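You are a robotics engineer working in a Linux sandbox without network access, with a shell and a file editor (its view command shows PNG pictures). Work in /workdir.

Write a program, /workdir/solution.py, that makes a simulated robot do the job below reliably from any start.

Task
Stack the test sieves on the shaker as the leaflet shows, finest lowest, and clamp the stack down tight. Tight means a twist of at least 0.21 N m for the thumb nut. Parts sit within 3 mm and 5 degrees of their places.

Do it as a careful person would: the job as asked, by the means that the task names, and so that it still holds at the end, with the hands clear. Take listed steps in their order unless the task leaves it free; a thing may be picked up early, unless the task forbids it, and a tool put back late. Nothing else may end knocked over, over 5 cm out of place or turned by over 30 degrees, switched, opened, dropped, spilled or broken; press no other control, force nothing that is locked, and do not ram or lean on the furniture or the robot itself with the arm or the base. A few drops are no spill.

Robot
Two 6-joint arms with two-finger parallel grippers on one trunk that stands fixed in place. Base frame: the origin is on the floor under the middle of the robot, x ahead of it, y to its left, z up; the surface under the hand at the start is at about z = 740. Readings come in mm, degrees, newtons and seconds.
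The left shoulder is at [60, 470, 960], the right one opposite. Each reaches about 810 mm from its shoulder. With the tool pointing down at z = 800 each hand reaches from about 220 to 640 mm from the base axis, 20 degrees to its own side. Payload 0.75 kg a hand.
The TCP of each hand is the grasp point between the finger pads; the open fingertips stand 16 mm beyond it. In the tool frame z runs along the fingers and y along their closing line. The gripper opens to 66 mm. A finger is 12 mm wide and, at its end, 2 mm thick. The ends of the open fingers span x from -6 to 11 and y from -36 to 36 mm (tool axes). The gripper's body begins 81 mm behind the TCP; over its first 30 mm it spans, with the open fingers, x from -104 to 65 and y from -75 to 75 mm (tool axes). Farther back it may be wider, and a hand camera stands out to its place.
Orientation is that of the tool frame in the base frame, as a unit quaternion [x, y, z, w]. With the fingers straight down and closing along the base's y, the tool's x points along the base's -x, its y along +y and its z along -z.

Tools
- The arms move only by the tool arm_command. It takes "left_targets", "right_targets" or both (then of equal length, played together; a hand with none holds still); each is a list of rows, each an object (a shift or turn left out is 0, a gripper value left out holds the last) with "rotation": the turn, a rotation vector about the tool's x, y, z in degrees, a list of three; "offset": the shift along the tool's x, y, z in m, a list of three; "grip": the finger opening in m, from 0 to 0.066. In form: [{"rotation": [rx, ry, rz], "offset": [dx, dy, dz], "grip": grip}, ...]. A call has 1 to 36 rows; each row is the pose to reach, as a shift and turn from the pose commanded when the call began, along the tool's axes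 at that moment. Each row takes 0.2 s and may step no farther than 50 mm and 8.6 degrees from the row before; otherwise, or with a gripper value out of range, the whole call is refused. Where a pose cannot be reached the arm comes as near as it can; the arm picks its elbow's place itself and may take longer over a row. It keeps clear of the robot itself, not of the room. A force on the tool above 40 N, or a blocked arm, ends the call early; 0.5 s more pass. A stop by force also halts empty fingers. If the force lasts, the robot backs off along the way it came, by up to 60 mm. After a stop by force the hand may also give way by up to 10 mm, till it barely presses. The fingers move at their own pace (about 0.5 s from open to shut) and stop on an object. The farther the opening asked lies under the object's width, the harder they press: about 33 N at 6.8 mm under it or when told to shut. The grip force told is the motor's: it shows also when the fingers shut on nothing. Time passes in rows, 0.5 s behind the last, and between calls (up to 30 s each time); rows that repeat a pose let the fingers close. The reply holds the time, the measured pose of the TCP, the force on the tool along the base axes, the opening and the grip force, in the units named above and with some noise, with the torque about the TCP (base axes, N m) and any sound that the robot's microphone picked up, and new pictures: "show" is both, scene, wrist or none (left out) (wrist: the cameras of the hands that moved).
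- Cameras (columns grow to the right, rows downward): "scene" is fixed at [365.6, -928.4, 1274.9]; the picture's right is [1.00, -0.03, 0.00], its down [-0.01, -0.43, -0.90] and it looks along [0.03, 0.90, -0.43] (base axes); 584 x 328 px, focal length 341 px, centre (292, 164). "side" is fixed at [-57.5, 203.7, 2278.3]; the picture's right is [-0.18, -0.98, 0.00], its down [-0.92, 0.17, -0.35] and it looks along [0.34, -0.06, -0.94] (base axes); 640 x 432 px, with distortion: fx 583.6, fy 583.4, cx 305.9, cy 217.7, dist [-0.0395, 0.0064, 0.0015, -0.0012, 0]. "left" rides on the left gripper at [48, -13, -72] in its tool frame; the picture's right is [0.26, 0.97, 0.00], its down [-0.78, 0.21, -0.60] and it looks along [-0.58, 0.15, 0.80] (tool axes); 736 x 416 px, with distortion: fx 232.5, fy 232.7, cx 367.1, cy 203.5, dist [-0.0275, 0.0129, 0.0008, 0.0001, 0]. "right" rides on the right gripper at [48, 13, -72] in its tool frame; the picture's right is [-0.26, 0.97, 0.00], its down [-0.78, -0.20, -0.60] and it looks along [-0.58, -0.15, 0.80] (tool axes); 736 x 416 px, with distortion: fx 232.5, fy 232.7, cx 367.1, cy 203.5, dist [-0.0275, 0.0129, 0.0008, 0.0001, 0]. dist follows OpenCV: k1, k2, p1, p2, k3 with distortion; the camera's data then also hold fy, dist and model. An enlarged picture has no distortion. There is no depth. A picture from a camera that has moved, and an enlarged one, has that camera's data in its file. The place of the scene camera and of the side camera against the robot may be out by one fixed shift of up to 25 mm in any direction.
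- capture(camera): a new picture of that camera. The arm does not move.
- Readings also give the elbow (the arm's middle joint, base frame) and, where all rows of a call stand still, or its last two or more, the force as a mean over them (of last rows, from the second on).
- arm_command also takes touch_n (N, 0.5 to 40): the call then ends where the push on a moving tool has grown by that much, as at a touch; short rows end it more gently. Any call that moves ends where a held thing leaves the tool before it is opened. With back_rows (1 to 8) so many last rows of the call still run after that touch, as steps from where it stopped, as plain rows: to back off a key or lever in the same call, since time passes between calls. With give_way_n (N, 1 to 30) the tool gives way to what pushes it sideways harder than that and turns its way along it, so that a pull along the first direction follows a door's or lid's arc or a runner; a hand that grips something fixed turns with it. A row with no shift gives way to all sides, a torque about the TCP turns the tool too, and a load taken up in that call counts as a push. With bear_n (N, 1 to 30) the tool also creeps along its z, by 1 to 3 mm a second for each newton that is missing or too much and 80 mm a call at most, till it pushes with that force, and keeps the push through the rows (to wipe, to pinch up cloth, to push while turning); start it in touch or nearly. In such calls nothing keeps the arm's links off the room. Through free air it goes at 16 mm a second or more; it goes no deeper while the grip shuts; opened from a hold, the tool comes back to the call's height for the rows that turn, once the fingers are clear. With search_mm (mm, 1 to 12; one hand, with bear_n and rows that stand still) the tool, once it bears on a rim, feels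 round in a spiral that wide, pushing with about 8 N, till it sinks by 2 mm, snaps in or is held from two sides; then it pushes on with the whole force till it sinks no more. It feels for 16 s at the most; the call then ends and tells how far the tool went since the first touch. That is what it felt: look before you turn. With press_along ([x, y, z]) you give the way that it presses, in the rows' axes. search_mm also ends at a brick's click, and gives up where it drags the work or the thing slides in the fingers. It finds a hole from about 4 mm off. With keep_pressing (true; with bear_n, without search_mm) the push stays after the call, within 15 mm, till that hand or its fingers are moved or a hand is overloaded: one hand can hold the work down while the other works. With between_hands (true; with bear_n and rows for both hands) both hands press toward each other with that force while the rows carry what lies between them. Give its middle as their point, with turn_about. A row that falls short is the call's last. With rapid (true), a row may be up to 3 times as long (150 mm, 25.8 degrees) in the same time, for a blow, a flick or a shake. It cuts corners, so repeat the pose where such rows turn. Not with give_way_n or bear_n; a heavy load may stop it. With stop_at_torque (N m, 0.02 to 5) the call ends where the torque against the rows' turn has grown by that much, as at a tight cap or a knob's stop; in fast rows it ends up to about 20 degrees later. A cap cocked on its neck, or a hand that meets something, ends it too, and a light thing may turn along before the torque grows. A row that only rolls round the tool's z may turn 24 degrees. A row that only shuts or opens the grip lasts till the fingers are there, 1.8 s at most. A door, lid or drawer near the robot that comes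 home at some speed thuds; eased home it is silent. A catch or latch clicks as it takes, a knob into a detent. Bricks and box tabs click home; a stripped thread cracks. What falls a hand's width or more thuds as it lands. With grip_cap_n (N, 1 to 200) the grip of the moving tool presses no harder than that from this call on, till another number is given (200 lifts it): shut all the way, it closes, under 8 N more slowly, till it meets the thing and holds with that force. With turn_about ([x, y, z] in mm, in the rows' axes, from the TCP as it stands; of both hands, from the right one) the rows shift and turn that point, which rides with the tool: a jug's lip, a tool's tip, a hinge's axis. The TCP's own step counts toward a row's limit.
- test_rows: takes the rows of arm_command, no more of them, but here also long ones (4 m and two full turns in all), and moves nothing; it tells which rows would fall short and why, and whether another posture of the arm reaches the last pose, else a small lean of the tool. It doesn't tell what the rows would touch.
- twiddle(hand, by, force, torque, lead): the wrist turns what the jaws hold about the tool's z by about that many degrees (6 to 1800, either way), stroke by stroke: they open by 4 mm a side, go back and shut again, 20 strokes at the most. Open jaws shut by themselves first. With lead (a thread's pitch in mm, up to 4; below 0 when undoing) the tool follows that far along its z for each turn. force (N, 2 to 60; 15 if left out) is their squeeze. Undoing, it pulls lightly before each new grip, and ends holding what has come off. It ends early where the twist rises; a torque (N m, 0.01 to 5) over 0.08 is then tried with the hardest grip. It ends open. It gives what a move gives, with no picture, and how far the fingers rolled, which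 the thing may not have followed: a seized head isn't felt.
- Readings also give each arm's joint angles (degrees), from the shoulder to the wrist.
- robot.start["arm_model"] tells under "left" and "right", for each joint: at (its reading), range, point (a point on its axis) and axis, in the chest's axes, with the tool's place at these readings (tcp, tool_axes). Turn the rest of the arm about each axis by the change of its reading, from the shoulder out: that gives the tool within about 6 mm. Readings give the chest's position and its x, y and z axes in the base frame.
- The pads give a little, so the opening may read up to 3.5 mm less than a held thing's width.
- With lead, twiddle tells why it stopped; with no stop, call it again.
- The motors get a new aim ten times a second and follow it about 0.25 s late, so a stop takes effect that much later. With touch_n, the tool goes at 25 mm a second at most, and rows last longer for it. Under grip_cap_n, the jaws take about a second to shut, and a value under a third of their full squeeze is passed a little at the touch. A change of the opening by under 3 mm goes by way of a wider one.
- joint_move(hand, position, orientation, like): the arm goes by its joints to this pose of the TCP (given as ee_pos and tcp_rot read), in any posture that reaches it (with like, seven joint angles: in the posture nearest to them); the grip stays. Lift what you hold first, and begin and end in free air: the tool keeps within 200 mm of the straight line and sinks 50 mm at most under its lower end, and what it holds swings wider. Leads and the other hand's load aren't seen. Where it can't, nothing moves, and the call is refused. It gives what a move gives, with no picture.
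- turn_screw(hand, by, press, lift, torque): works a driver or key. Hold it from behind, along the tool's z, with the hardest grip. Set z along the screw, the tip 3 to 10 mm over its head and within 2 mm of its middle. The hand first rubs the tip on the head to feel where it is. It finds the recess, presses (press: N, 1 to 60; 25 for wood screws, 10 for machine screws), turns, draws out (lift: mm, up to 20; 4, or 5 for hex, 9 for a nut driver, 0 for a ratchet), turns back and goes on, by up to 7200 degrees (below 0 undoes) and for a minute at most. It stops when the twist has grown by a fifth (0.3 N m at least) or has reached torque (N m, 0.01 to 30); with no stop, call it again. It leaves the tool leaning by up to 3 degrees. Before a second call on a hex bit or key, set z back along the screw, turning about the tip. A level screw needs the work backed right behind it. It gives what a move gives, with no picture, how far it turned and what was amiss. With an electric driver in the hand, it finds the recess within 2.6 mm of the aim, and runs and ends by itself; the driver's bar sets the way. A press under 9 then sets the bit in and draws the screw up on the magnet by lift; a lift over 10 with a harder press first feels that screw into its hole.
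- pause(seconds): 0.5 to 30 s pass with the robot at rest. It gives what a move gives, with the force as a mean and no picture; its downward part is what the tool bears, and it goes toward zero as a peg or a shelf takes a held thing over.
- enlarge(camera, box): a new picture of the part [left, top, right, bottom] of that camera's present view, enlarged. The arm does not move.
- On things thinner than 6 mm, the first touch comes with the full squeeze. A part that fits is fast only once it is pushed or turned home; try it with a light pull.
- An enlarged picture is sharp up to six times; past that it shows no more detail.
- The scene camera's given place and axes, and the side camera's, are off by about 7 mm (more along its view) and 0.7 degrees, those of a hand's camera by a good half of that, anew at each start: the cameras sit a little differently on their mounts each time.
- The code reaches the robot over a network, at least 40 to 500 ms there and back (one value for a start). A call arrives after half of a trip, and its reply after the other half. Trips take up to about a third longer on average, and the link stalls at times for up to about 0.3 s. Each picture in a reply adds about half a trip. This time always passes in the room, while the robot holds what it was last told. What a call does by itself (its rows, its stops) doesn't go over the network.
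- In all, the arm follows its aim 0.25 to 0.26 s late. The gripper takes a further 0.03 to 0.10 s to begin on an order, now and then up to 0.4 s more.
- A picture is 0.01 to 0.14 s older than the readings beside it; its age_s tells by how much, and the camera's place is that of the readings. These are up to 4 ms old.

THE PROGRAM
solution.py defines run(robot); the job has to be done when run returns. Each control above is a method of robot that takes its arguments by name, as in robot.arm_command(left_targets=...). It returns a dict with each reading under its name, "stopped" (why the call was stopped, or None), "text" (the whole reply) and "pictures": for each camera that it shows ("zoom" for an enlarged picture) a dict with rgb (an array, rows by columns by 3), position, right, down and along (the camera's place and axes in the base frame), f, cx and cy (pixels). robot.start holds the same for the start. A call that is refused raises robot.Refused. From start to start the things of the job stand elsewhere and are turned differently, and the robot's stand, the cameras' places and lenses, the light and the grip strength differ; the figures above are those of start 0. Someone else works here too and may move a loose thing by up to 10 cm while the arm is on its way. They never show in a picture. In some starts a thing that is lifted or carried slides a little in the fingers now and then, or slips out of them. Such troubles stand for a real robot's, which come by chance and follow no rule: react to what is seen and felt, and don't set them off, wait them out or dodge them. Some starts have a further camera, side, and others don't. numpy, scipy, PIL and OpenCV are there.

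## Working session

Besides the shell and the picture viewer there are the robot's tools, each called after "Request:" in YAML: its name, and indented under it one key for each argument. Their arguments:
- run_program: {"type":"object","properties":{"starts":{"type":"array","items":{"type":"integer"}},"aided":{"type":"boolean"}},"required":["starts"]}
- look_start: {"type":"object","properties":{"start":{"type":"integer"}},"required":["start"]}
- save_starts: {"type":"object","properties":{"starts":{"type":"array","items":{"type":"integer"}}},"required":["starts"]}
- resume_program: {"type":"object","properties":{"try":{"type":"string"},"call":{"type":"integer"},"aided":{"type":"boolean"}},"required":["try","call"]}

Start 0 reads:
time: 0.0
left_ee_pos: [317.5, 156.4, 1064.7]
left_tcp_rot: [0.001, 1.0, 0.008, -0.006]
left_wrist_force: [0.1, 0.3, 0.7]
left_ft_torque: [0.02, 0.03, -0.02]
left_gripper_width: 66.0
left_grasp_force: 0.1
left_joint angles: [50.6, 10.0, 0.0, 76.3, 0.0, 94.9, 50.4]
left_elbow: [132.4, 382.7, 1242.3]
right_ee_pos: [276.2, -83.2, 1064.3]
right_tcp_rot: [-0.003, 1.0, -0.009, -0.004]
right_wrist_force: [-0.8, -0.1, 0.0]
right_ft_torque: [0.06, -0.01, -0.02]
right_gripper_width: 66.2
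right_grasp_force: 0.0
right_joint angles: [60.8, 17.9, 0.0, 65.0, -0.1, 98.2, 60.5]
right_elbow: [133.3, -341.3, 1226.6]
chest position: [0.0, 0.1, 960.0]
chest axes: [[1.0, 0.0004, 0.0], [-0.0004, 1.0, 0.0], [0.0, 0.0, 1.0]]
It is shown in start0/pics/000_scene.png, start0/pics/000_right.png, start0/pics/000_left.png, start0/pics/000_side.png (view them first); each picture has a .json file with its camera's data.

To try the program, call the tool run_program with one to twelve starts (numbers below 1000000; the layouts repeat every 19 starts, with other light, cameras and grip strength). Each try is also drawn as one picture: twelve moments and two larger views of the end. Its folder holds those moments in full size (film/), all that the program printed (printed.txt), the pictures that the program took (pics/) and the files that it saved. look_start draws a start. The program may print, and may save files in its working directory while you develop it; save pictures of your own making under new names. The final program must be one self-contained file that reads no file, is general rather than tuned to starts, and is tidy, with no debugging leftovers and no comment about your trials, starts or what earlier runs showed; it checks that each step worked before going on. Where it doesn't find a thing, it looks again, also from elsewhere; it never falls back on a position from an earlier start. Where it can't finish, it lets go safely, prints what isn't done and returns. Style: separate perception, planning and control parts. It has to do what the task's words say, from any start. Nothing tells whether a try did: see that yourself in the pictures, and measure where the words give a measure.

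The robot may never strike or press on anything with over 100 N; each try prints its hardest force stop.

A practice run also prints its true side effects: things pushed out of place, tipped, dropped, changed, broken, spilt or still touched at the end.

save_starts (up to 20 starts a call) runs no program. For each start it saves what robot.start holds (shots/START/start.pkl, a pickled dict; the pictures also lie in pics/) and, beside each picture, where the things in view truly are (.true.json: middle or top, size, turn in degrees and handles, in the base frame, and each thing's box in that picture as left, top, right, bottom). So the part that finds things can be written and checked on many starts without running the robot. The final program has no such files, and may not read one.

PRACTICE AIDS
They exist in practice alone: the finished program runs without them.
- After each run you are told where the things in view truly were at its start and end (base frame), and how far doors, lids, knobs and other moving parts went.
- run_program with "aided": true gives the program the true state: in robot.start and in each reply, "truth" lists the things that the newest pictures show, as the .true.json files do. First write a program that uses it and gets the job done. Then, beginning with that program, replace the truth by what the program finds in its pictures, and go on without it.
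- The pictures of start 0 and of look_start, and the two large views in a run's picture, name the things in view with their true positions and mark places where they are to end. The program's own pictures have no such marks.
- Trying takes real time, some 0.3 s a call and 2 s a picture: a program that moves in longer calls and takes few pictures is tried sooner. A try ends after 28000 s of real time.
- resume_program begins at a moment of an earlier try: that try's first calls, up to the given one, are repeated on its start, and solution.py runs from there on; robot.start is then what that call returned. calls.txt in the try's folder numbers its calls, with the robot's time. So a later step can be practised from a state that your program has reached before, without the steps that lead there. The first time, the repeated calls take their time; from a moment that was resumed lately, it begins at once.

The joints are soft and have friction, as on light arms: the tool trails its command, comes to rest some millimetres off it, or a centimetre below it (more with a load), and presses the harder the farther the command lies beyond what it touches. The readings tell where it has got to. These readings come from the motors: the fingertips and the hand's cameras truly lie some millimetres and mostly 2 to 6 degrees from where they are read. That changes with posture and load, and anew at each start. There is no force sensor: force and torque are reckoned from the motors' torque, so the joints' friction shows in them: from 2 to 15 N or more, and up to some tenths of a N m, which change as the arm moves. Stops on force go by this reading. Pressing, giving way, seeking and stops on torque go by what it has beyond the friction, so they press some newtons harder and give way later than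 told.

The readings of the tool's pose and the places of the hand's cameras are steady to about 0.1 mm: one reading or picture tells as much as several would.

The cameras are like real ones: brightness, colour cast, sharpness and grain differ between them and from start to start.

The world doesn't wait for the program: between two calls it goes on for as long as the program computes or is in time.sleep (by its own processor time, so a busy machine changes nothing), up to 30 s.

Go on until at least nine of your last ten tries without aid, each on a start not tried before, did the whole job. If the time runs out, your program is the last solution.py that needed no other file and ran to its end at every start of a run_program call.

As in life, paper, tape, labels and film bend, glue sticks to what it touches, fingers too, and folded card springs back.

```bash
cd /workdir; ls -laR . | head -50; cat start0/pics/*.json; nproc; free -g; python3 -V; pip list 2>/dev/null
```

```text
.:
total 16
drwxr-xr-x  4 agent agent 4096 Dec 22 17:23 .
drwxr-xr-x 22 root  root  4096 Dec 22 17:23 ..
drwxr-xr-x  2 agent agent 4096 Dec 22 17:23 pics
drwxr-xr-x  3 agent agent 4096 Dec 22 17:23 start0

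./pics:
total 8
drwxr-xr-x 2 agent agent 4096 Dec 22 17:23 .
drwxr-xr-x 4 agent agent 4096 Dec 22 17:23 ..

./start0:
total 12
drwxr-xr-x 3 agent agent 4096 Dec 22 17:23 .
drwxr-xr-x 4 agent agent 4096 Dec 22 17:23 ..
drwxr-xr-x 2 agent agent 4096 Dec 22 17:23 pics

./start0/pics:
total 1340
drwxr-xr-x 2 agent agent   4096 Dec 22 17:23 .
drwxr-xr-x 3 agent agent   4096 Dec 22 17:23 ..
-rw-r--r-- 1 agent agent    273 Jan  1  1970 000_left.json
-rw-r--r-- 1 agent agent 377409 Jan  1  1970 000_left.png
-rw-r--r-- 1 agent agent    276 Jan  1  1970 000_right.json
-rw-r--r-- 1 agent agent 364085 Jan  1  1970 000_right.png
-rw-r--r-- 1 agent agent    196 Jan  1  1970 000_scene.json
-rw-r--r-- 1 agent agent 254599 Jan  1  1970 000_scene.png
-rw-r--r-- 1 agent agent    275 Jan  1  1970 000_side.json
-rw-r--r-- 1 agent agent 343857 Jan  1  1970 000_side.png
{"position": [269.8, 142.8, 1137.9], "right": [-0.2527, 0.9674, 0.0196], "down": [0.7838, 0.1928, 0.5903], "along": [0.5673, 0.1646, -0.8069], "f": 232.5, "cx": 367.1, "cy": 203.5, "fy": 232.7, "dist": [-0.0275, 0.0129, 0.0008, 0.0001, 0], "model": "radial", "age_s": 0.05}{"position": [228.8, -69.8, 1137.3], "right": [0.2519, 0.9676, -0.0194], "down": [0.7809, -0.1915, 0.5946], "along": [0.5716, -0.1649, -0.8038], "f": 232.5, "cx": 367.1, "cy": 203.5, "fy": 232.7, "dist": [-0.0275, 0.0129, 0.0008, 0.0001, 0], "model": "radial", "age_s": 0.046}{"position": [365.6, -928.4, 1274.9], "right": [0.9995, -0.0322, 0.0], "down": [-0.0137, -0.4263, -0.9045], "along": [0.0291, 0.904, -0.4265], "f": 340.8, "cx": 292.0, "cy": 164.0, "age_s": 0.015}{"position": [-57.5, 203.7, 2278.3], "right": [-0.1824, -0.9832, 0.0], "down": [-0.9217, 0.171, -0.3482], "along": [0.3423, -0.0635, -0.9374], "f": 583.6, "cx": 305.9, "cy": 217.7, "fy": 583.4, "dist":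 [-0.0395, 0.0064, 0.0015, -0.0012, 0], "model": "radial", "age_s": 0.033}2
               total        used        free      shared  buff/cache   available
Mem:               3           0           3           0           0           3
Swap:              0           0           0
Python 3.13.15
```

View /workdir/start0/pics/000_scene.png

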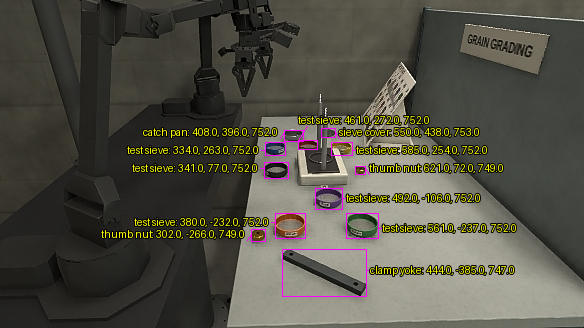

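View /workdir/start0/pics/000_right.png

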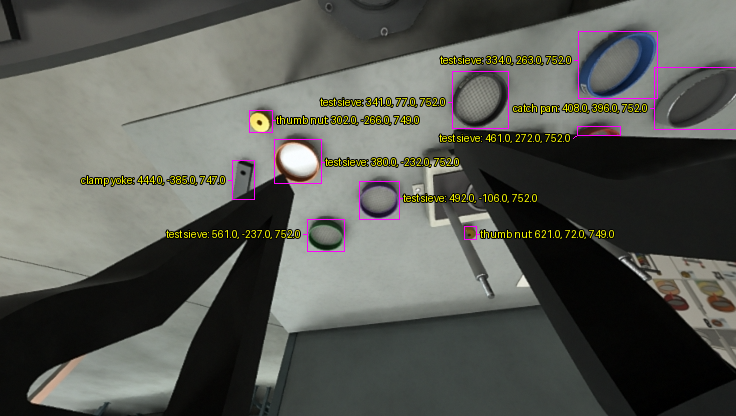

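View /workdir/start0/pics/000_left.png

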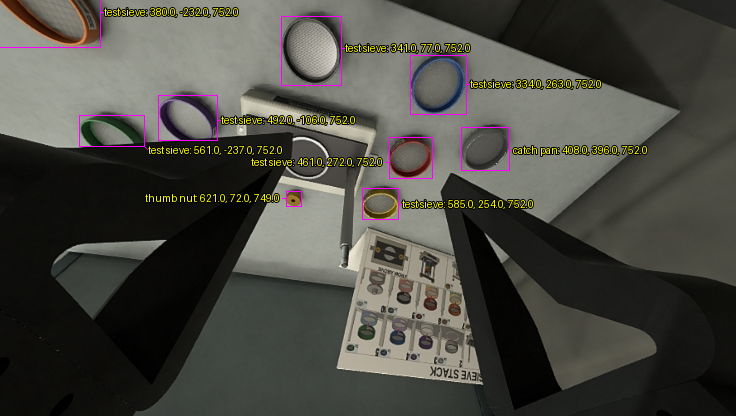

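View /workdir/start0/pics/000_side.png

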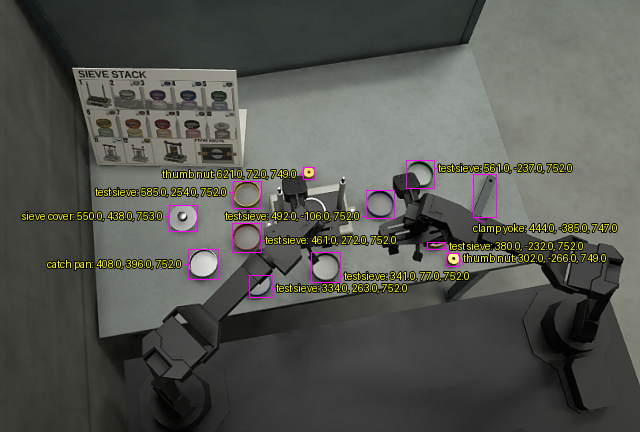

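Request:
save_starts:
  starts: [0,1,2,3,4,5,6,7,8,9,10,11,12,13,14,15,16,17,18]

```text
shots/0: start.pkl, pics/000_scene.true.json, pics/000_right.true.json, pics/000_left.true.json, pics/000_side.true.json
shots/1: start.pkl, pics/000_scene.true.json, pics/000_right.true.json, pics/000_left.true.json, pics/000_side.true.json
shots/2: start.pkl, pics/000_scene.true.json, pics/000_right.true.json, pics/000_left.true.json, pics/000_side.true.json
shots/3: start.pkl, pics/000_scene.true.json, pics/000_right.true.json, pics/000_left.true.json, pics/000_side.true.json
shots/4: start.pkl, pics/000_scene.true.json, pics/000_right.true.json, pics/000_left.true.json, pics/000_side.true.json
shots/5: start.pkl, pics/000_scene.true.json, pics/000_right.true.json, pics/000_left.true.json, pics/000_side.true.json
shots/6: start.pkl, pics/000_scene.true.json, pics/000_right.true.json, pics/000_left.true.json, pics/000_side.true.json
shots/7: start.pkl, pics/000_scene.true.json, pics/000_right.true.json, pics/000_left.true.json, pics/000_side.true.json
shots/8: start.pkl, pics/000_scene.true.json, pics/000_right.true.json, pics/000_left.true.json, pics/000_side.true.json
shots/9: start.pkl, pics/000_scene.true.json, pics/000_right.true.json, pics/000_left.true.json, pics/000_side.true.json
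shots/10: start.pkl, pics/000_scene.true.json, pics/000_right.true.json, pics/000_left.true.json, pics/000_side.true.json
shots/11: start.pkl, pics/000_scene.true.json, pics/000_right.true.json, pics/000_left.true.json, pics/000_side.true.json
shots/12: start.pkl, pics/000_scene.true.json, pics/000_right.true.json, pics/000_left.true.json, pics/000_side.true.json
shots/13: start.pkl, pics/000_scene.true.json, pics/000_right.true.json, pics/000_left.true.json, pics/000_side.true.json
shots/14: start.pkl, pics/000_scene.true.json, pics/000_right.true.json, pics/000_left.true.json, pics/000_side.true.json
shots/15: start.pkl, pics/000_scene.true.json, pics/000_right.true.json, pics/000_left.true.json, pics/000_side.true.json
shots/16: start.pkl, pics/000_scene.true.json, pics/000_right.true.json, pics/000_left.true.json, pics/000_side.true.json
shots/17: start.pkl, pics/000_scene.true.json, pics/000_right.true.json, pics/000_left.true.json, pics/000_side.true.json
shots/18: start.pkl, pics/000_scene.true.json, pics/000_right.true.json, pics/000_left.true.json, pics/000_side.true.json
```

```bash
cd /workdir; ls shots/0 shots/0/pics; cat shots/0/pics/000_side.true.json; echo; python3 -c "
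import pickle
d=pickle.load(open('shots/0/start.pkl','rb'))
for k,v in d.items():
    if k=='pictures':
        for c,p in v.items(): print(c,{a:(b if a!='rgb' else b.shape) for a,b in p.items()})
    else: print(k,':',v)
"
```

```text
shots/0:
pics
start.pkl

shots/0/pics:
000_left.json
000_left.png
000_left.true.json
000_right.json
000_right.png
000_right.true.json
000_scene.json
000_scene.png
000_scene.true.json
000_side.json
000_side.png
000_side.true.json
{"time_s": 0.0, "things": [{"name": "catch pan", "centre": [408.0, 396.0, 752.0], "size": [77.0, 77.0, 24.0], "yaw": 129.0, "tilt": 0, "foot_top_z": [740.0, 764.0], "box": [188, 249, 218, 279]}, {"name": "test sieve", "centre": [492.0, -106.0, 752.0], "size": [77.0, 77.0, 24.0], "yaw": -23.0, "tilt": 0, "foot_top_z": [740.0, 764.0], "box": [366, 190, 394, 218]}, {"name": "test sieve", "centre": [334.0, 263.0, 752.0], "size": [77.0, 77.0, 24.0], "yaw": -137.0, "tilt": 0, "foot_top_z": [740.0, 764.0], "box": [249, 275, 272, 297]}, {"name": "test sieve", "centre": [561.0, -237.0, 752.0], "size": [77.0, 77.0, 24.0], "yaw": 145.0, "tilt": 0, "foot_top_z": [740.0, 764.0], "box": [406, 160, 434, 188]}, {"name": "test sieve", "centre": [585.0, 254.0, 752.0], "size": [77.0, 77.0, 24.0], "yaw": -15.0, "tilt": 0, "foot_top_z": [740.0, 764.0], "box": [233, 181, 261, 208]}, {"name": "test sieve", "centre": [380.0, -232.0, 752.0], "size": [77.0, 77.0, 24.0], "yaw": 4.0, "tilt": 0, "foot_top_z": [740.0, 764.0], "box": [427, 242, 445, 249]}, {"name": "test sieve", "centre": [461.0, 272.0, 752.0], "size": [77.0, 77.0, 24.0], "yaw": -30.0, "tilt": 0, "foot_top_z": [740.0, 764.0], "box": [232, 223, 261, 252]}, {"name": "test sieve", "centre": [341.0, 77.0, 752.0], "size": [77.0, 77.0, 24.0], "yaw": -62.0, "tilt": 0, "foot_top_z": [740.0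, 764.0], "box": [311, 252, 340, 282]}, {"name": "sieve cover", "centre": [550.0, 438.0, 753.0], "size": [77.0, 77.0, 27.0], "yaw": 21.0, "tilt": 0, "foot_top_z": [740.0, 767.0], "box": [169, 205, 197, 231]}, {"name": "clamp yoke", "centre": [444.0, -385.0, 747.0], "size": [190.0, 24.0, 14.0], "yaw": 144.0, "tilt": 0, "foot_top_z": [740.0, 754.0], "box": [473, 174, 496, 217]}, {"name": "thumb nut", "centre": [621.0, 72.0, 749.0], "size": [32.0, 32.0, 18.0], "yaw": -150.0, "tilt": 0, "foot_top_z": [740.0, 758.0], "box": [303, 167, 314, 179]}, {"name": "thumb nut", "centre": [302.0, -266.0, 749.0], "size": [32.0, 32.0, 18.0], "yaw": -118.0, "tilt": 0, "foot_top_z": [740.0, 758.0], "box": [446, 253, 459, 266]}]}
stopped : None
text : time: 0.0
left_ee_pos: [317.5, 156.4, 1064.7]
left_tcp_rot: [0.001, 1.0, 0.008, -0.006]
left_wrist_force: [0.1, 0.3, 0.7]
left_ft_torque: [0.02, 0.03, -0.02]
left_gripper_width: 66.0
left_grasp_force: 0.1
left_joint angles: [50.6, 10.0, 0.0, 76.3, 0.0, 94.9, 50.4]
left_elbow: [132.4, 382.7, 1242.3]
right_ee_pos: [276.2, -83.2, 1064.3]
right_tcp_rot: [-0.003, 1.0, -0.009, -0.004]
right_wrist_force: [-0.8, -0.1, 0.0]
right_ft_torque: [0.06, -0.01, -0.02]
right_gripper_width: 66.2
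right_grasp_force: 0.0
right_joint angles: [60.8, 17.9, 0.0, 65.0, -0.1, 98.2, 60.5]
right_elbow: [133.3, -341.3, 1226.6]
chest position: [0.0, 0.1, 960.0]
chest axes: [[1.0, 0.0004, 0.0], [-0.0004, 1.0, 0.0], [0.0, 0.0, 1.0]]
time : 0.0
left_ee_pos : [317.5, 156.4, 1064.7]
left_tcp_rot : [0.001, 1.0, 0.008, -0.006]
left_wrist_force : [0.1, 0.3, 0.7]
left_ft_torque : [0.02, 0.03, -0.02]
left_gripper_width : 66.0
left_grasp_force : 0.1
left_joint angles : [50.6, 10.0, 0.0, 76.3, 0.0, 94.9, 50.4]
left_elbow : [132.4, 382.7, 1242.3]
right_ee_pos : [276.2, -83.2, 1064.3]
right_tcp_rot : [-0.003, 1.0, -0.009, -0.004]
right_wrist_force : [-0.8, -0.1, 0.0]
right_ft_torque : [0.06, -0.01, -0.02]
right_gripper_width : 66.2
right_grasp_force : 0.0
right_joint angles : [60.8, 17.9, 0.0, 65.0, -0.1, 98.2, 60.5]
right_elbow : [133.3, -341.3, 1226.6]
chest position : [0.0, 0.1, 960.0]
chest axes : [[1.0, 0.0004, 0.0], [-0.0004, 1.0, 0.0], [0.0, 0.0, 1.0]]
scene {'position': array([ 365.6, -928.4, 1274.9]), 'right': array([ 0.9995, -0.0322,  0.    ]), 'down': array([-0.0137, -0.4263, -0.9045]), 'along': array([ 0.0291,  0.904 , -0.4265]), 'f': 340.8, 'cx': 292.0, 'cy': 164.0, 'age_s': 0.015, 'rgb': (328, 584, 3)}
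right {'position': array([ 228.8,  -69.8, 1137.3]), 'right': array([ 0.2519,  0.9676, -0.0194]), 'down': array([ 0.7809, -0.1915,  0.5946]), 'along': array([ 0.5716, -0.1649, -0.8038]), 'f': 232.5, 'cx': 367.1, 'cy': 203.5, 'fy': 232.7, 'dist': array([-0.0275,  0.0129,  0.0008,  0.0001,  0.    ]), 'model': 'radial', 'age_s': 0.046, 'rgb': (416, 736, 3)}
left {'position': array([ 269.8,  142.8, 1137.9]), 'right': array([-0.2527,  0.9674,  0.0196]), 'down': array([0.7838, 0.1928, 0.5903]), 'along': array([ 0.5673,  0.1646, -0.8069]), 'f': 232.5, 'cx': 367.1, 'cy': 203.5, 'fy': 232.7, 'dist': array([-0.0275,  0.0129,  0.0008,  0.0001,  0.    ]), 'model': 'radial', 'age_s': 0.05, 'rgb': (416, 736, 3)}
side {'position': array([ -57.5,  203.7, 2278.3]), 'right': array([-0.1824, -0.9832,  0.    ]), 'down': array([-0.9217,  0.171 , -0.3482]), 'along': array([ 0.3423, -0.0635, -0.9374]), 'f': 583.6, 'cx': 305.9, 'cy': 217.7, 'fy': 583.4, 'dist': array([-0.0395,  0.0064,  0.0015, -0.0012,  0.    ]), 'model': 'radial', 'age_s': 0.033, 'rgb': (432, 640, 3)}
arm_model : {'left': {'at': [50.62, 10.02, 0.0, 76.34, 0.02, 94.87, 50.45], 'range': [[-175.0, 175.0], [-104.0, 70.0], [0.0, 0.0], [2.0, 178.0], [-175.0, 175.0], [-105.0, 126.0], [-175.0, 175.0]], 'point': [[60.0, 470.0, -48.0], [60.0, 470.0, 0.0], [60.0, 470.0, 0.0], [130.3, 384.3, 285.1], [257.0, 230.1, 297.8], [320.3, 152.9, 304.2], [318.8, 154.6, 199.4]], 'axis': [[0.0, 0.0, -1.0], [0.7729, 0.6345, 0.0], [0.0, 0.0, 0.0], [0.7729, 0.6345, 0.0], [-0.6332, 0.7714, -0.0636], [0.773, 0.6345, -0.0003], [0.0138, -0.0163, 0.9998]], 'slides': [False, False, False, False, False, False, False], 'tcp': [317.6, 156.2, 104.5], 'tool_axes': [[-0.9999, 0.0021, 0.0131], [0.0023, 0.9999, 0.0163], [-0.013, 0.0163, -0.9998]]}, 'right': {'at': [60.82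, 17.94, 0.0, 65.0, -0.08, 98.2, 60.47], 'range': [[-175.0, 175.0], [-104.0, 70.0], [0.0, 0.0], [2.0, 178.0], [-175.0, 175.0], [-105.0, 126.0], [-175.0, 175.0]], 'point': [[60.0, -470.0, -48.1], [60.0, -470.0, 0.0], [60.0, -470.0, 0.0], [132.7, -339.8, 267.1], [229.5, -166.6, 291.6], [277.9, -79.9, 303.9], [277.0, -81.8, 199.2]], 'axis': [[0.0, 0.0, 1.0], [-0.8731, 0.4876, 0.0], [0.0, 0.0, 0.0], [-0.8731, 0.4876, 0.0], [0.4839, 0.8664, 0.1228], [-0.873, 0.4878, -0.0015], [-0.0085, -0.0182, -0.9998]], 'slides': [False, False, False, False, False, False, False], 'tcp': [276.2, -83.5, 104.2], 'tool_axes': [[-1.0, -0.0051, 0.0078], [-0.0052, 0.9998, -0.0182], [-0.0077, -0.0182, -0.9998]]}}
```

View /workdir/shots/0/pics/000_side.png

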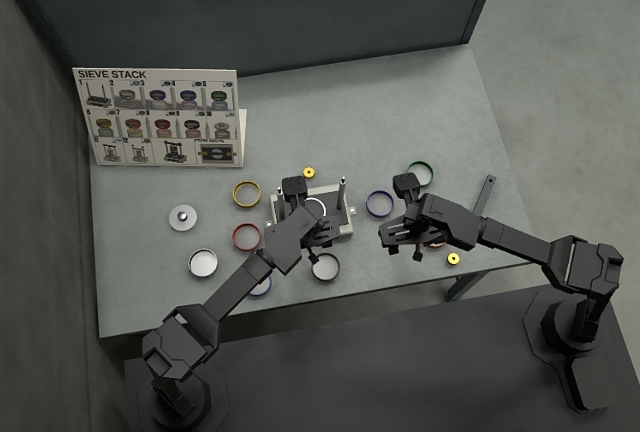

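```bash
cd /workdir; mkdir -p tmp; cat > tmp/mont.py <<'E'
import pickle, numpy as np, cv2, json, glob
for cam,w,h in (('scene',584,328),('side',640,432)):
    ims=[]
    for s in range(19):
        d=pickle.load(open(f'shots/{s}/start.pkl','rb'))
        p=d['pictures'].get(cam)
        im=np.zeros((h,w,3),np.uint8) if p is None else cv2.resize(p['rgb'][:,:,::-1].copy(),(w,h))
        cv2.putText(im,str(s),(5,20),0,0.7,(0,255,255),2)
        ims.append(im)
    ims+= [ims[0]*0]*8
    for k in range(3):
        cv2.imwrite(f'tmp/m_{cam}{k}.png',np.vstack([np.hstack(ims[k*9+i*3:k*9+i*3+3]) for i in range(3)]))
for s in range(19):
    d=pickle.load(open(f'shots/{s}/start.pkl','rb'))
    print(s,{c:(p['rgb'].shape[:2],np.round(p['position']),p['f']) for c,p in d['pictures'].items()}, d['left_ee_pos'],d['right_ee_pos'],d['chest position'])
E
python3 tmp/mont.py
```

```text
0 {'scene': ((328, 584), array([ 366., -928., 1275.]), 340.8), 'right': ((416, 736), array([ 229.,  -70., 1137.]), 232.5), 'left': ((416, 736), array([ 270.,  143., 1138.]), 232.5), 'side': ((432, 640), array([ -58.,  204., 2278.]), 583.6)} [317.5, 156.4, 1064.7] [276.2, -83.2, 1064.3] [0.0, 0.1, 960.0]
1 {'scene': ((328, 584), array([ 988., -797., 1267.]), 339.0), 'right': ((416, 736), array([ 225.,  -81., 1137.]), 232.5), 'left': ((416, 736), array([ 262.,  162., 1138.]), 232.5), 'side': ((432, 640), array([-259., -668., 1958.]), 583.6)} [307.9, 175.0, 1064.6] [273.2, -94.6, 1063.8] [-0.1, 0.0, 960.0]
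2 {'scene': ((328, 584), array([1000., -648., 1123.]), 388.2), 'right': ((416, 736), array([ 239.,   -5., 1136.]), 232.5), 'left': ((416, 736), array([ 277.,  252., 1202.]), 232.5), 'side': ((432, 640), array([-177., -443., 2026.]), 583.6)} [323.2, 265.7, 1128.8] [287.0, -19.0, 1062.7] [-0.0, -0.1, 960.0]
3 {'scene': ((328, 584), array([-298., -562., 1349.]), 450.6), 'right': ((416, 736), array([ 223.,  -87., 1180.]), 232.5), 'left': ((416, 736), array([ 249.,  180., 1199.]), 232.5), 'side': ((432, 640), array([ 765., -599., 1677.]), 389.2)} [296.6, 194.6, 1125.6] [270.8, -101.0, 1107.5] [0.2, -0.0, 960.0]
4 {'scene': ((328, 584), array([   9., -831., 1381.]), 338.7), 'right': ((416, 736), array([ 216., -106., 1174.]), 232.5), 'left': ((416, 736), array([ 259.,  166., 1138.]), 232.5), 'side': ((432, 640), array([ 545., -676., 1711.]), 407.7)} [305.8, 179.8, 1065.1] [263.9, -119.7, 1100.6] [0.0, -0.1, 960.1]
5 {'scene': ((328, 584), array([ 505., -834., 1178.]), 337.0), 'right': ((416, 736), array([ 236.,  -39., 1136.]), 232.5), 'left': ((416, 736), array([ 248.,  181., 1209.]), 232.5), 'side': ((432, 640), array([ -52., -227., 1780.]), 412.4)} [295.9, 195.0, 1135.2] [283.5, -53.5, 1063.2] [-0.2, -0.1, 960.1]
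6 {'scene': ((328, 584), array([ 896., -722., 1154.]), 332.1), 'right': ((416, 736), array([ 222.,  -91., 1137.]), 232.5), 'left': ((416, 736), array([ 212.,  116., 1192.]), 232.5), 'side': ((432, 640), array([-229., -677., 1868.]), 583.6)} [259.4, 129.5, 1119.1] [269.4, -104.1, 1064.3] [-0.2, -0.0, 959.8]
7 {'scene': ((328, 584), array([  66., -802., 1239.]), 333.7), 'right': ((416, 736), array([ 234.,  -48., 1136.]), 232.5), 'left': ((416, 736), array([ 307.,  211., 1138.]), 232.5), 'side': ((432, 640), array([ 255., -502., 1751.]), 382.9)} [353.7, 224.0, 1064.9] [282.0, -61.7, 1063.6] [0.0, -0.0, 960.1]
8 {'scene': ((328, 584), array([   50., -1191.,  1410.]), 450.6), 'right': ((416, 736), array([ 269., -144., 1138.]), 232.5), 'left': ((416, 736), array([ 218.,  102., 1137.]), 232.5), 'side': ((432, 640), array([ 735., -654., 1615.]), 461.7)} [265.6, 115.9, 1064.2] [316.8, -156.9, 1064.4] [-0.0, -0.2, 960.0]
9 {'scene': ((328, 584), array([1175., -947., 1462.]), 450.6), 'right': ((416, 736), array([ 225.,  -82., 1137.]), 232.5), 'left': ((416, 736), array([ 266.,  151., 1138.]), 232.5), 'side': ((432, 640), array([ -10., -564., 1684.]), 468.3)} [313.6, 164.8, 1064.5] [272.6, -95.7, 1064.0] [0.0, -0.1, 960.1]
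10 {'scene': ((328, 584), array([ 500., -945., 1159.]), 365.4), 'right': ((416, 736), array([ 229.,  -69., 1137.]), 232.5), 'left': ((416, 736), array([ 290.,  235., 1170.]), 232.5), 'side': ((432, 640), array([ -777., -1100.,  1291.]), 583.6)} [337.5, 247.3, 1096.0] [276.8, -82.0, 1063.9] [0.2, 0.1, 959.9]
11 {'scene': ((328, 584), array([ 562., -978., 1332.]), 343.9), 'right': ((416, 736), array([ 229.,  -69., 1162.]), 232.5), 'left': ((416, 736), array([ 222.,   93., 1137.]), 232.5), 'side': ((432, 640), array([-710., -672., 1454.]), 583.6)} [269.2, 107.2, 1063.9] [276.9, -82.9, 1089.4] [0.1, 0.2, 960.0]
12 {'scene': ((328, 584), array([ 203., -946., 1256.]), 339.5), 'right': ((416, 736), array([ 214., -111., 1166.]), 232.5), 'left': ((416, 736), array([ 265.,  151., 1164.]), 232.5), 'side': ((432, 640), array([ -81., -434., 1750.]), 537.8)} [312.9, 165.7, 1090.4] [261.3, -125.0, 1093.2] [0.2, 0.0, 960.0]
13 {'scene': ((328, 584), array([ 147., -946., 1121.]), 350.3), 'right': ((416, 736), array([ 219.,  -98., 1168.]), 232.5), 'left': ((416, 736), array([ 221.,   94., 1137.]), 232.5), 'side': ((432, 640), array([  296., -1093.,  1758.]), 538.4)} [269.4, 107.8, 1064.1] [266.5, -111.8, 1095.2] [-0.1, -0.2, 960.0]
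14 {'scene': ((328, 584), array([ 493., -733., 1261.]), 315.4), 'right': ((416, 736), array([ 238.,  -23., 1136.]), 232.5), 'left': ((416, 736), array([ 277.,  297., 1247.]), 232.5), 'side': ((432, 640), array([-379., -715., 2182.]), 583.6)} [324.1, 310.6, 1172.9] [285.1, -36.5, 1063.4] [0.1, -0.0, 959.9]
15 {'scene': ((328, 584), array([  252., -1085.,  1355.]), 450.6), 'right': ((416, 736), array([ 231.,  -61., 1136.]), 232.5), 'left': ((416, 736), array([ 288.,  237., 1139.]), 232.5), 'side': ((432, 640), array([1165., -270., 1496.]), 492.1)} [335.7, 249.9, 1065.2] [278.4, -75.4, 1063.3] [-0.0, 0.1, 959.9]
16 {'scene': ((328, 584), array([-1.000e+00, -1.153e+03,  1.497e+03]), 450.6), 'right': ((416, 736), array([ 226.,  -78., 1137.]), 232.5), 'left': ((416, 736), array([ 223.,   90., 1137.]), 232.5), 'side': ((432, 640), array([ 331., -696., 1666.]), 433.4)} [270.8, 104.9, 1063.8] [273.9, -92.0, 1064.0] [-0.1, 0.0, 959.8]
17 {'scene': ((328, 584), array([ -375., -1262.,  1581.]), 450.6), 'right': ((416, 736), array([ 227.,  -77., 1167.]), 232.5), 'left': ((416, 736), array([ 251.,  177., 1204.]), 232.5), 'side': ((432, 640), array([  92., -358., 1749.]), 486.7)} [298.5, 190.5, 1131.1] [274.8, -90.1, 1093.4] [-0.2, -0.2, 959.9]
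18 {'scene': ((328, 584), array([    9., -1204.,  1196.]), 450.6), 'right': ((416, 736), array([ 274., -134., 1137.]), 232.5), 'left': ((416, 736), array([ 221.,   96., 1137.]), 232.5), 'side': ((432, 640), array([1154.,  308., 1625.]), 482.3)} [268.5, 110.1, 1063.9] [321.0, -146.6, 1064.0] [0.1, -0.0, 960.0]
```

View /workdir/tmp/m_scene0.png

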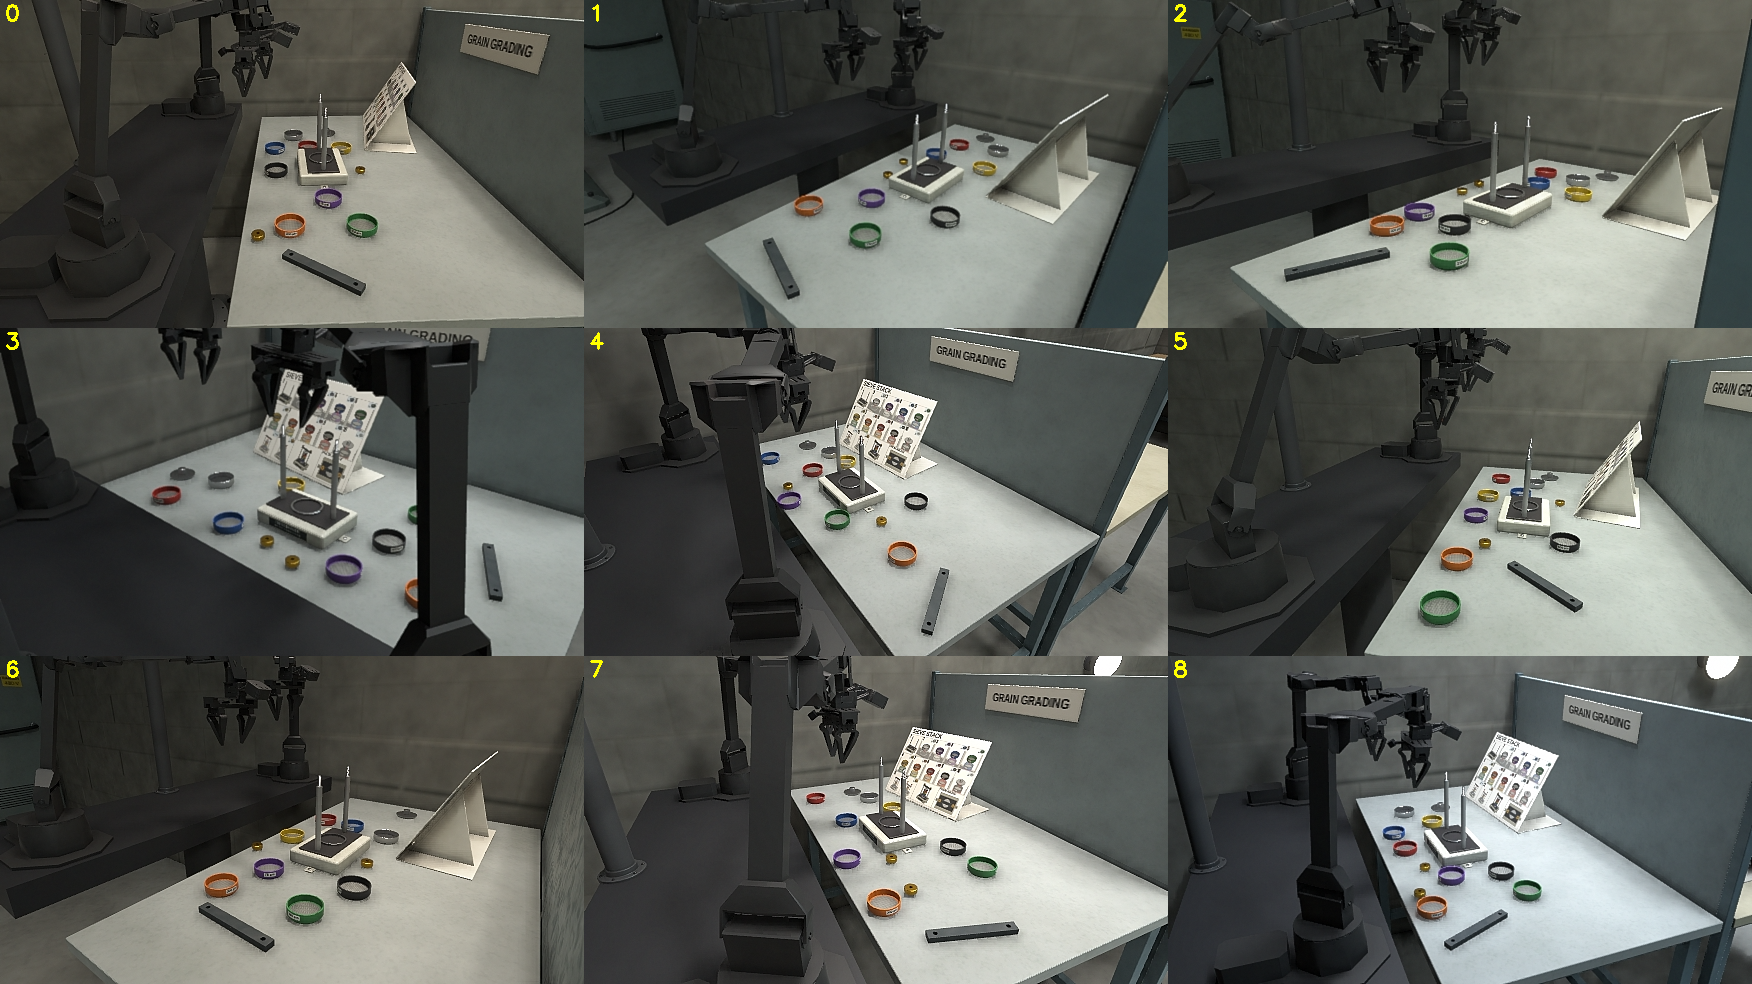

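View /workdir/tmp/m_side0.png

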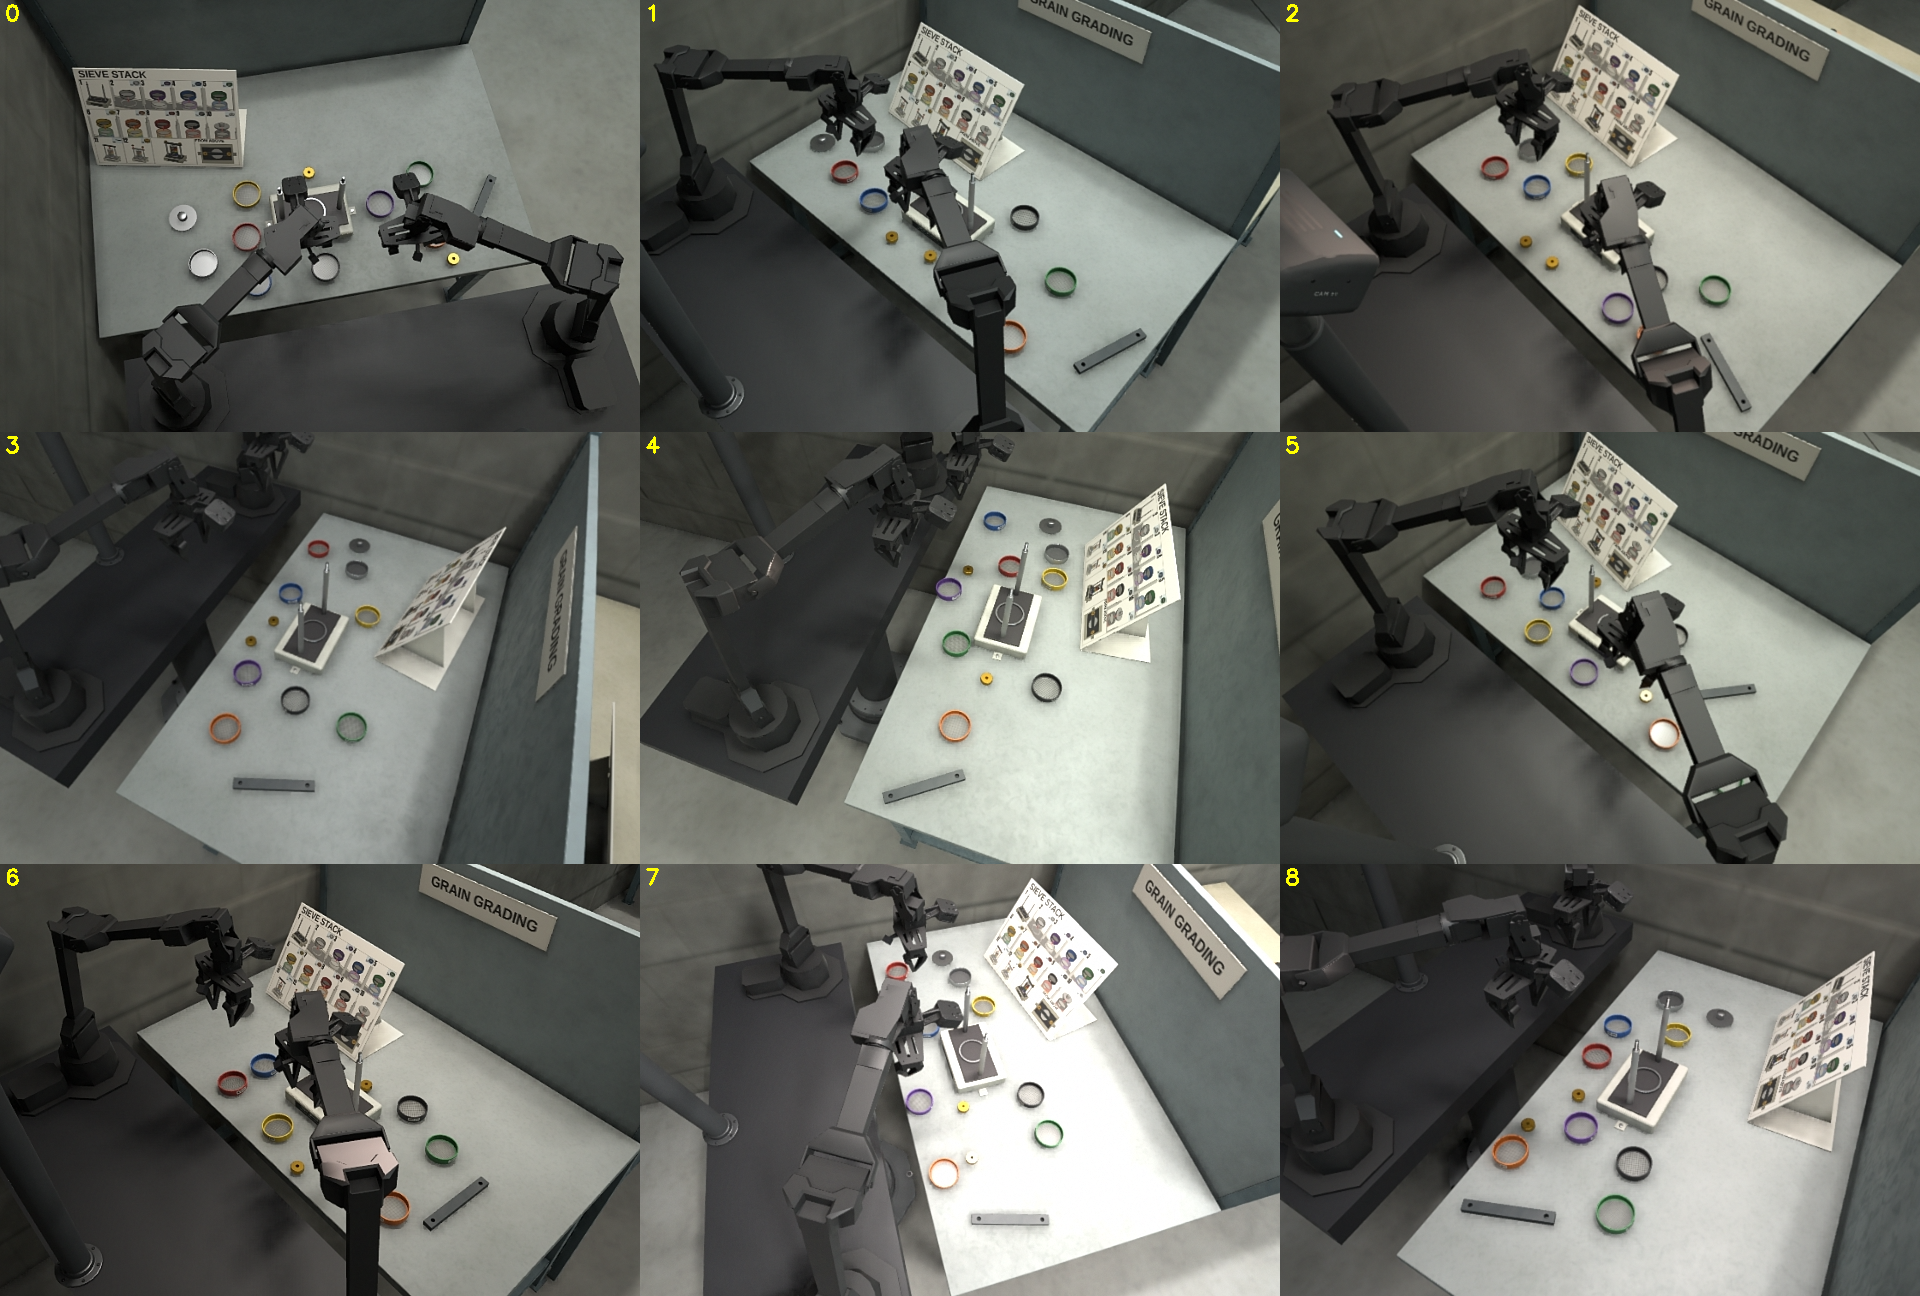

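```bash
cd /workdir; cat > tmp/lay.py <<'E'
import json,glob
for s in range(19):
    T={}
    for f in glob.glob(f'shots/{s}/pics/*.true.json'):
        for t in json.load(open(f))['things']:
            T[(t['name'],tuple(t['centre']))]=t
    print(s,' '.join(f"{k[0].split()[-1][:3] if k[0]!='sieve cover' else 'cov'}({k[1][0]:.0f},{k[1][1]:.0f})"+(f"y{t['yaw']:.0f}" if 'yoke' in k[0] else '') for k,t in sorted(T.items())), {k[1][2] for k in T})
E
python3 tmp/lay.py
cat > solution.py <<'E'
import numpy as np, cv2
def run(robot):
    print([m for m in dir(robot) if not m.startswith('_')])
    print(robot.start.get('truth'))
    for cam,box in (('side',[65,60,255,175]),('side',[70,75,160,140]),('side',[150,75,245,140]),('side',[80,110,170,175]),('side',[160,110,250,175]),('scene',[270,85,390,215]),('scene',[235,200,385,305])):
        r=robot.enlarge(camera=cam,box=box)
        p=r['pictures']['zoom']
        print(r['text'][:300], {k:(v if k!='rgb' else v.shape) for k,v in p.items()})
E
```

```text
0 pan(408,396) yok(444,-385)y144 cov(550,438) sie(334,263) sie(341,77) sie(380,-232) sie(461,272) sie(492,-106) sie(561,-237) sie(585,254) nut(302,-266) nut(621,72) {752.0, 753.0, 747.0, 749.0}
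1 pan(561,424) yok(464,-491)y-19 cov(459,537) sie(331,-304) sie(402,238) sie(419,382) sie(433,-159) sie(536,-298) sie(589,242) sie(639,-103) nut(348,107) nut(372,-10) {752.0, 753.0, 747.0, 749.0}
2 pan(529,547) yok(413,-275)y69 cov(578,681) sie(345,2) sie(352,-109) sie(405,563) sie(447,427) sie(463,-1) sie(556,-125) sie(589,408) nut(307,304) nut(315,209) {752.0, 753.0, 747.0, 749.0}
3 pan(501,372) yok(588,-385)y24 cov(462,505) sie(340,414) sie(349,175) sie(379,-148) sie(413,-315) sie(536,-167) sie(607,190) sie(698,-174) nut(331,-47) nut(354,50) {752.0, 753.0, 747.0, 749.0}
4 pan(573,351) yok(423,-469)y35 cov(528,486) sie(291,99) sie(343,441) sie(373,-80) sie(445,-310) sie(445,251) sie(586,241) sie(636,-135) nut(323,194) nut(482,-159) {752.0, 753.0, 747.0, 749.0}
5 pan(514,487) yok(545,-204)y-41 cov(574,613) sie(341,112) sie(345,-157) sie(351,299) sie(356,-337) sie(373,520) sie(465,353) sie(603,-6) nut(397,-59) nut(604,296) {752.0, 753.0, 747.0, 749.0}
6 pan(578,234) yok(496,-358)y-4 cov(556,516) sie(332,69) sie(340,268) sie(374,-273) sie(412,-146) sie(447,265) sie(584,-241) sie(629,-107) nut(291,-52) nut(602,30) {752.0, 753.0, 747.0, 749.0}
7 pan(547,415) yok(447,-384)y-16 cov(513,531) sie(304,-15) sie(318,-232) sie(342,499) sie(387,238) sie(586,271) sie(617,-76) sie(622,-201) nut(399,-210) nut(419,-62) {752.0, 753.0, 747.0, 749.0}
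8 pan(411,390) yok(395,-382)y22 cov(561,401) sie(318,-268) sie(329,213) sie(337,82) sie(418,-134) sie(484,263) sie(564,-158) sie(584,-280) nut(308,-188) nut(362,-54) {752.0, 753.0, 747.0, 749.0}
9 pan(490,422) yok(340,-369)y65 cov(535,568) sie(334,219) sie(359,406) sie(412,-94) sie(513,-415) sie(520,300) sie(597,-88) sie(630,-256) nut(311,134) nut(340,14) {752.0, 753.0, 747.0, 749.0}
10 pan(644,410) yok(519,-386)y-23 cov(635,580) sie(409,328) sie(421,-162) sie(450,-28) sie(480,529) sie(523,417) sie(607,-106) sie(703,-299) nut(437,110) nut(480,171) {752.0, 753.0, 747.0, 749.0}
11 pan(442,242) yok(412,-351)y7 cov(462,436) sie(316,144) sie(335,20) sie(336,383) sie(338,-166) sie(471,-447) sie(567,234) sie(591,-203) nut(545,-115) nut(644,54) {752.0, 753.0, 747.0, 749.0}
12 pan(474,327) yok(465,-448)y125 cov(449,504) sie(322,-303) sie(330,105) sie(353,386) sie(436,-224) sie(485,206) sie(536,-105) sie(666,-180) nut(406,-129) nut(594,59) {752.0, 753.0, 747.0, 749.0}
13 pan(552,404) yok(391,-442)y-97 cov(416,455) sie(354,283) sie(381,109) sie(420,-133) sie(465,-261) sie(626,-301) sie(626,210) sie(720,-169) nut(362,-47) nut(527,292) {752.0, 753.0, 747.0, 749.0}
14 pan(480,534) yok(464,-265)y13 cov(596,640) sie(368,539) sie(375,203) sie(444,-18) sie(486,-149) sie(602,431) sie(614,-85) sie(678,84) nut(408,90) nut(443,347) {752.0, 753.0, 747.0, 749.0}
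15 pan(598,448) yok(559,-302)y-179 cov(432,520) sie(382,156) sie(387,-219) sie(391,22) sie(449,394) sie(458,-104) sie(644,-52) sie(666,270) nut(351,280) nut(531,289) {752.0, 753.0, 747.0, 749.0}
16 pan(526,218) yok(595,-366)y97 cov(436,445) sie(329,399) sie(351,199) sie(367,-290) sie(425,-151) sie(488,-268) sie(543,466) sie(654,-149) nut(328,71) nut(333,11) {752.0, 753.0, 747.0, 749.0}
17 pan(628,411) yok(573,-353)y-171 cov(555,577) sie(432,264) sie(447,-246) sie(462,-100) sie(485,427) sie(586,294) sie(616,-191) sie(667,-60) nut(429,165) nut(666,78) {752.0, 753.0, 747.0, 749.0}
18 pan(477,316) yok(607,-403)y-179 cov(524,487) sie(362,388) sie(393,-102) sie(394,195) sie(481,-247) sie(517,-128) sie(629,249) sie(638,-221) nut(362,41) nut(420,5) {752.0, 753.0, 747.0, 749.0}
```

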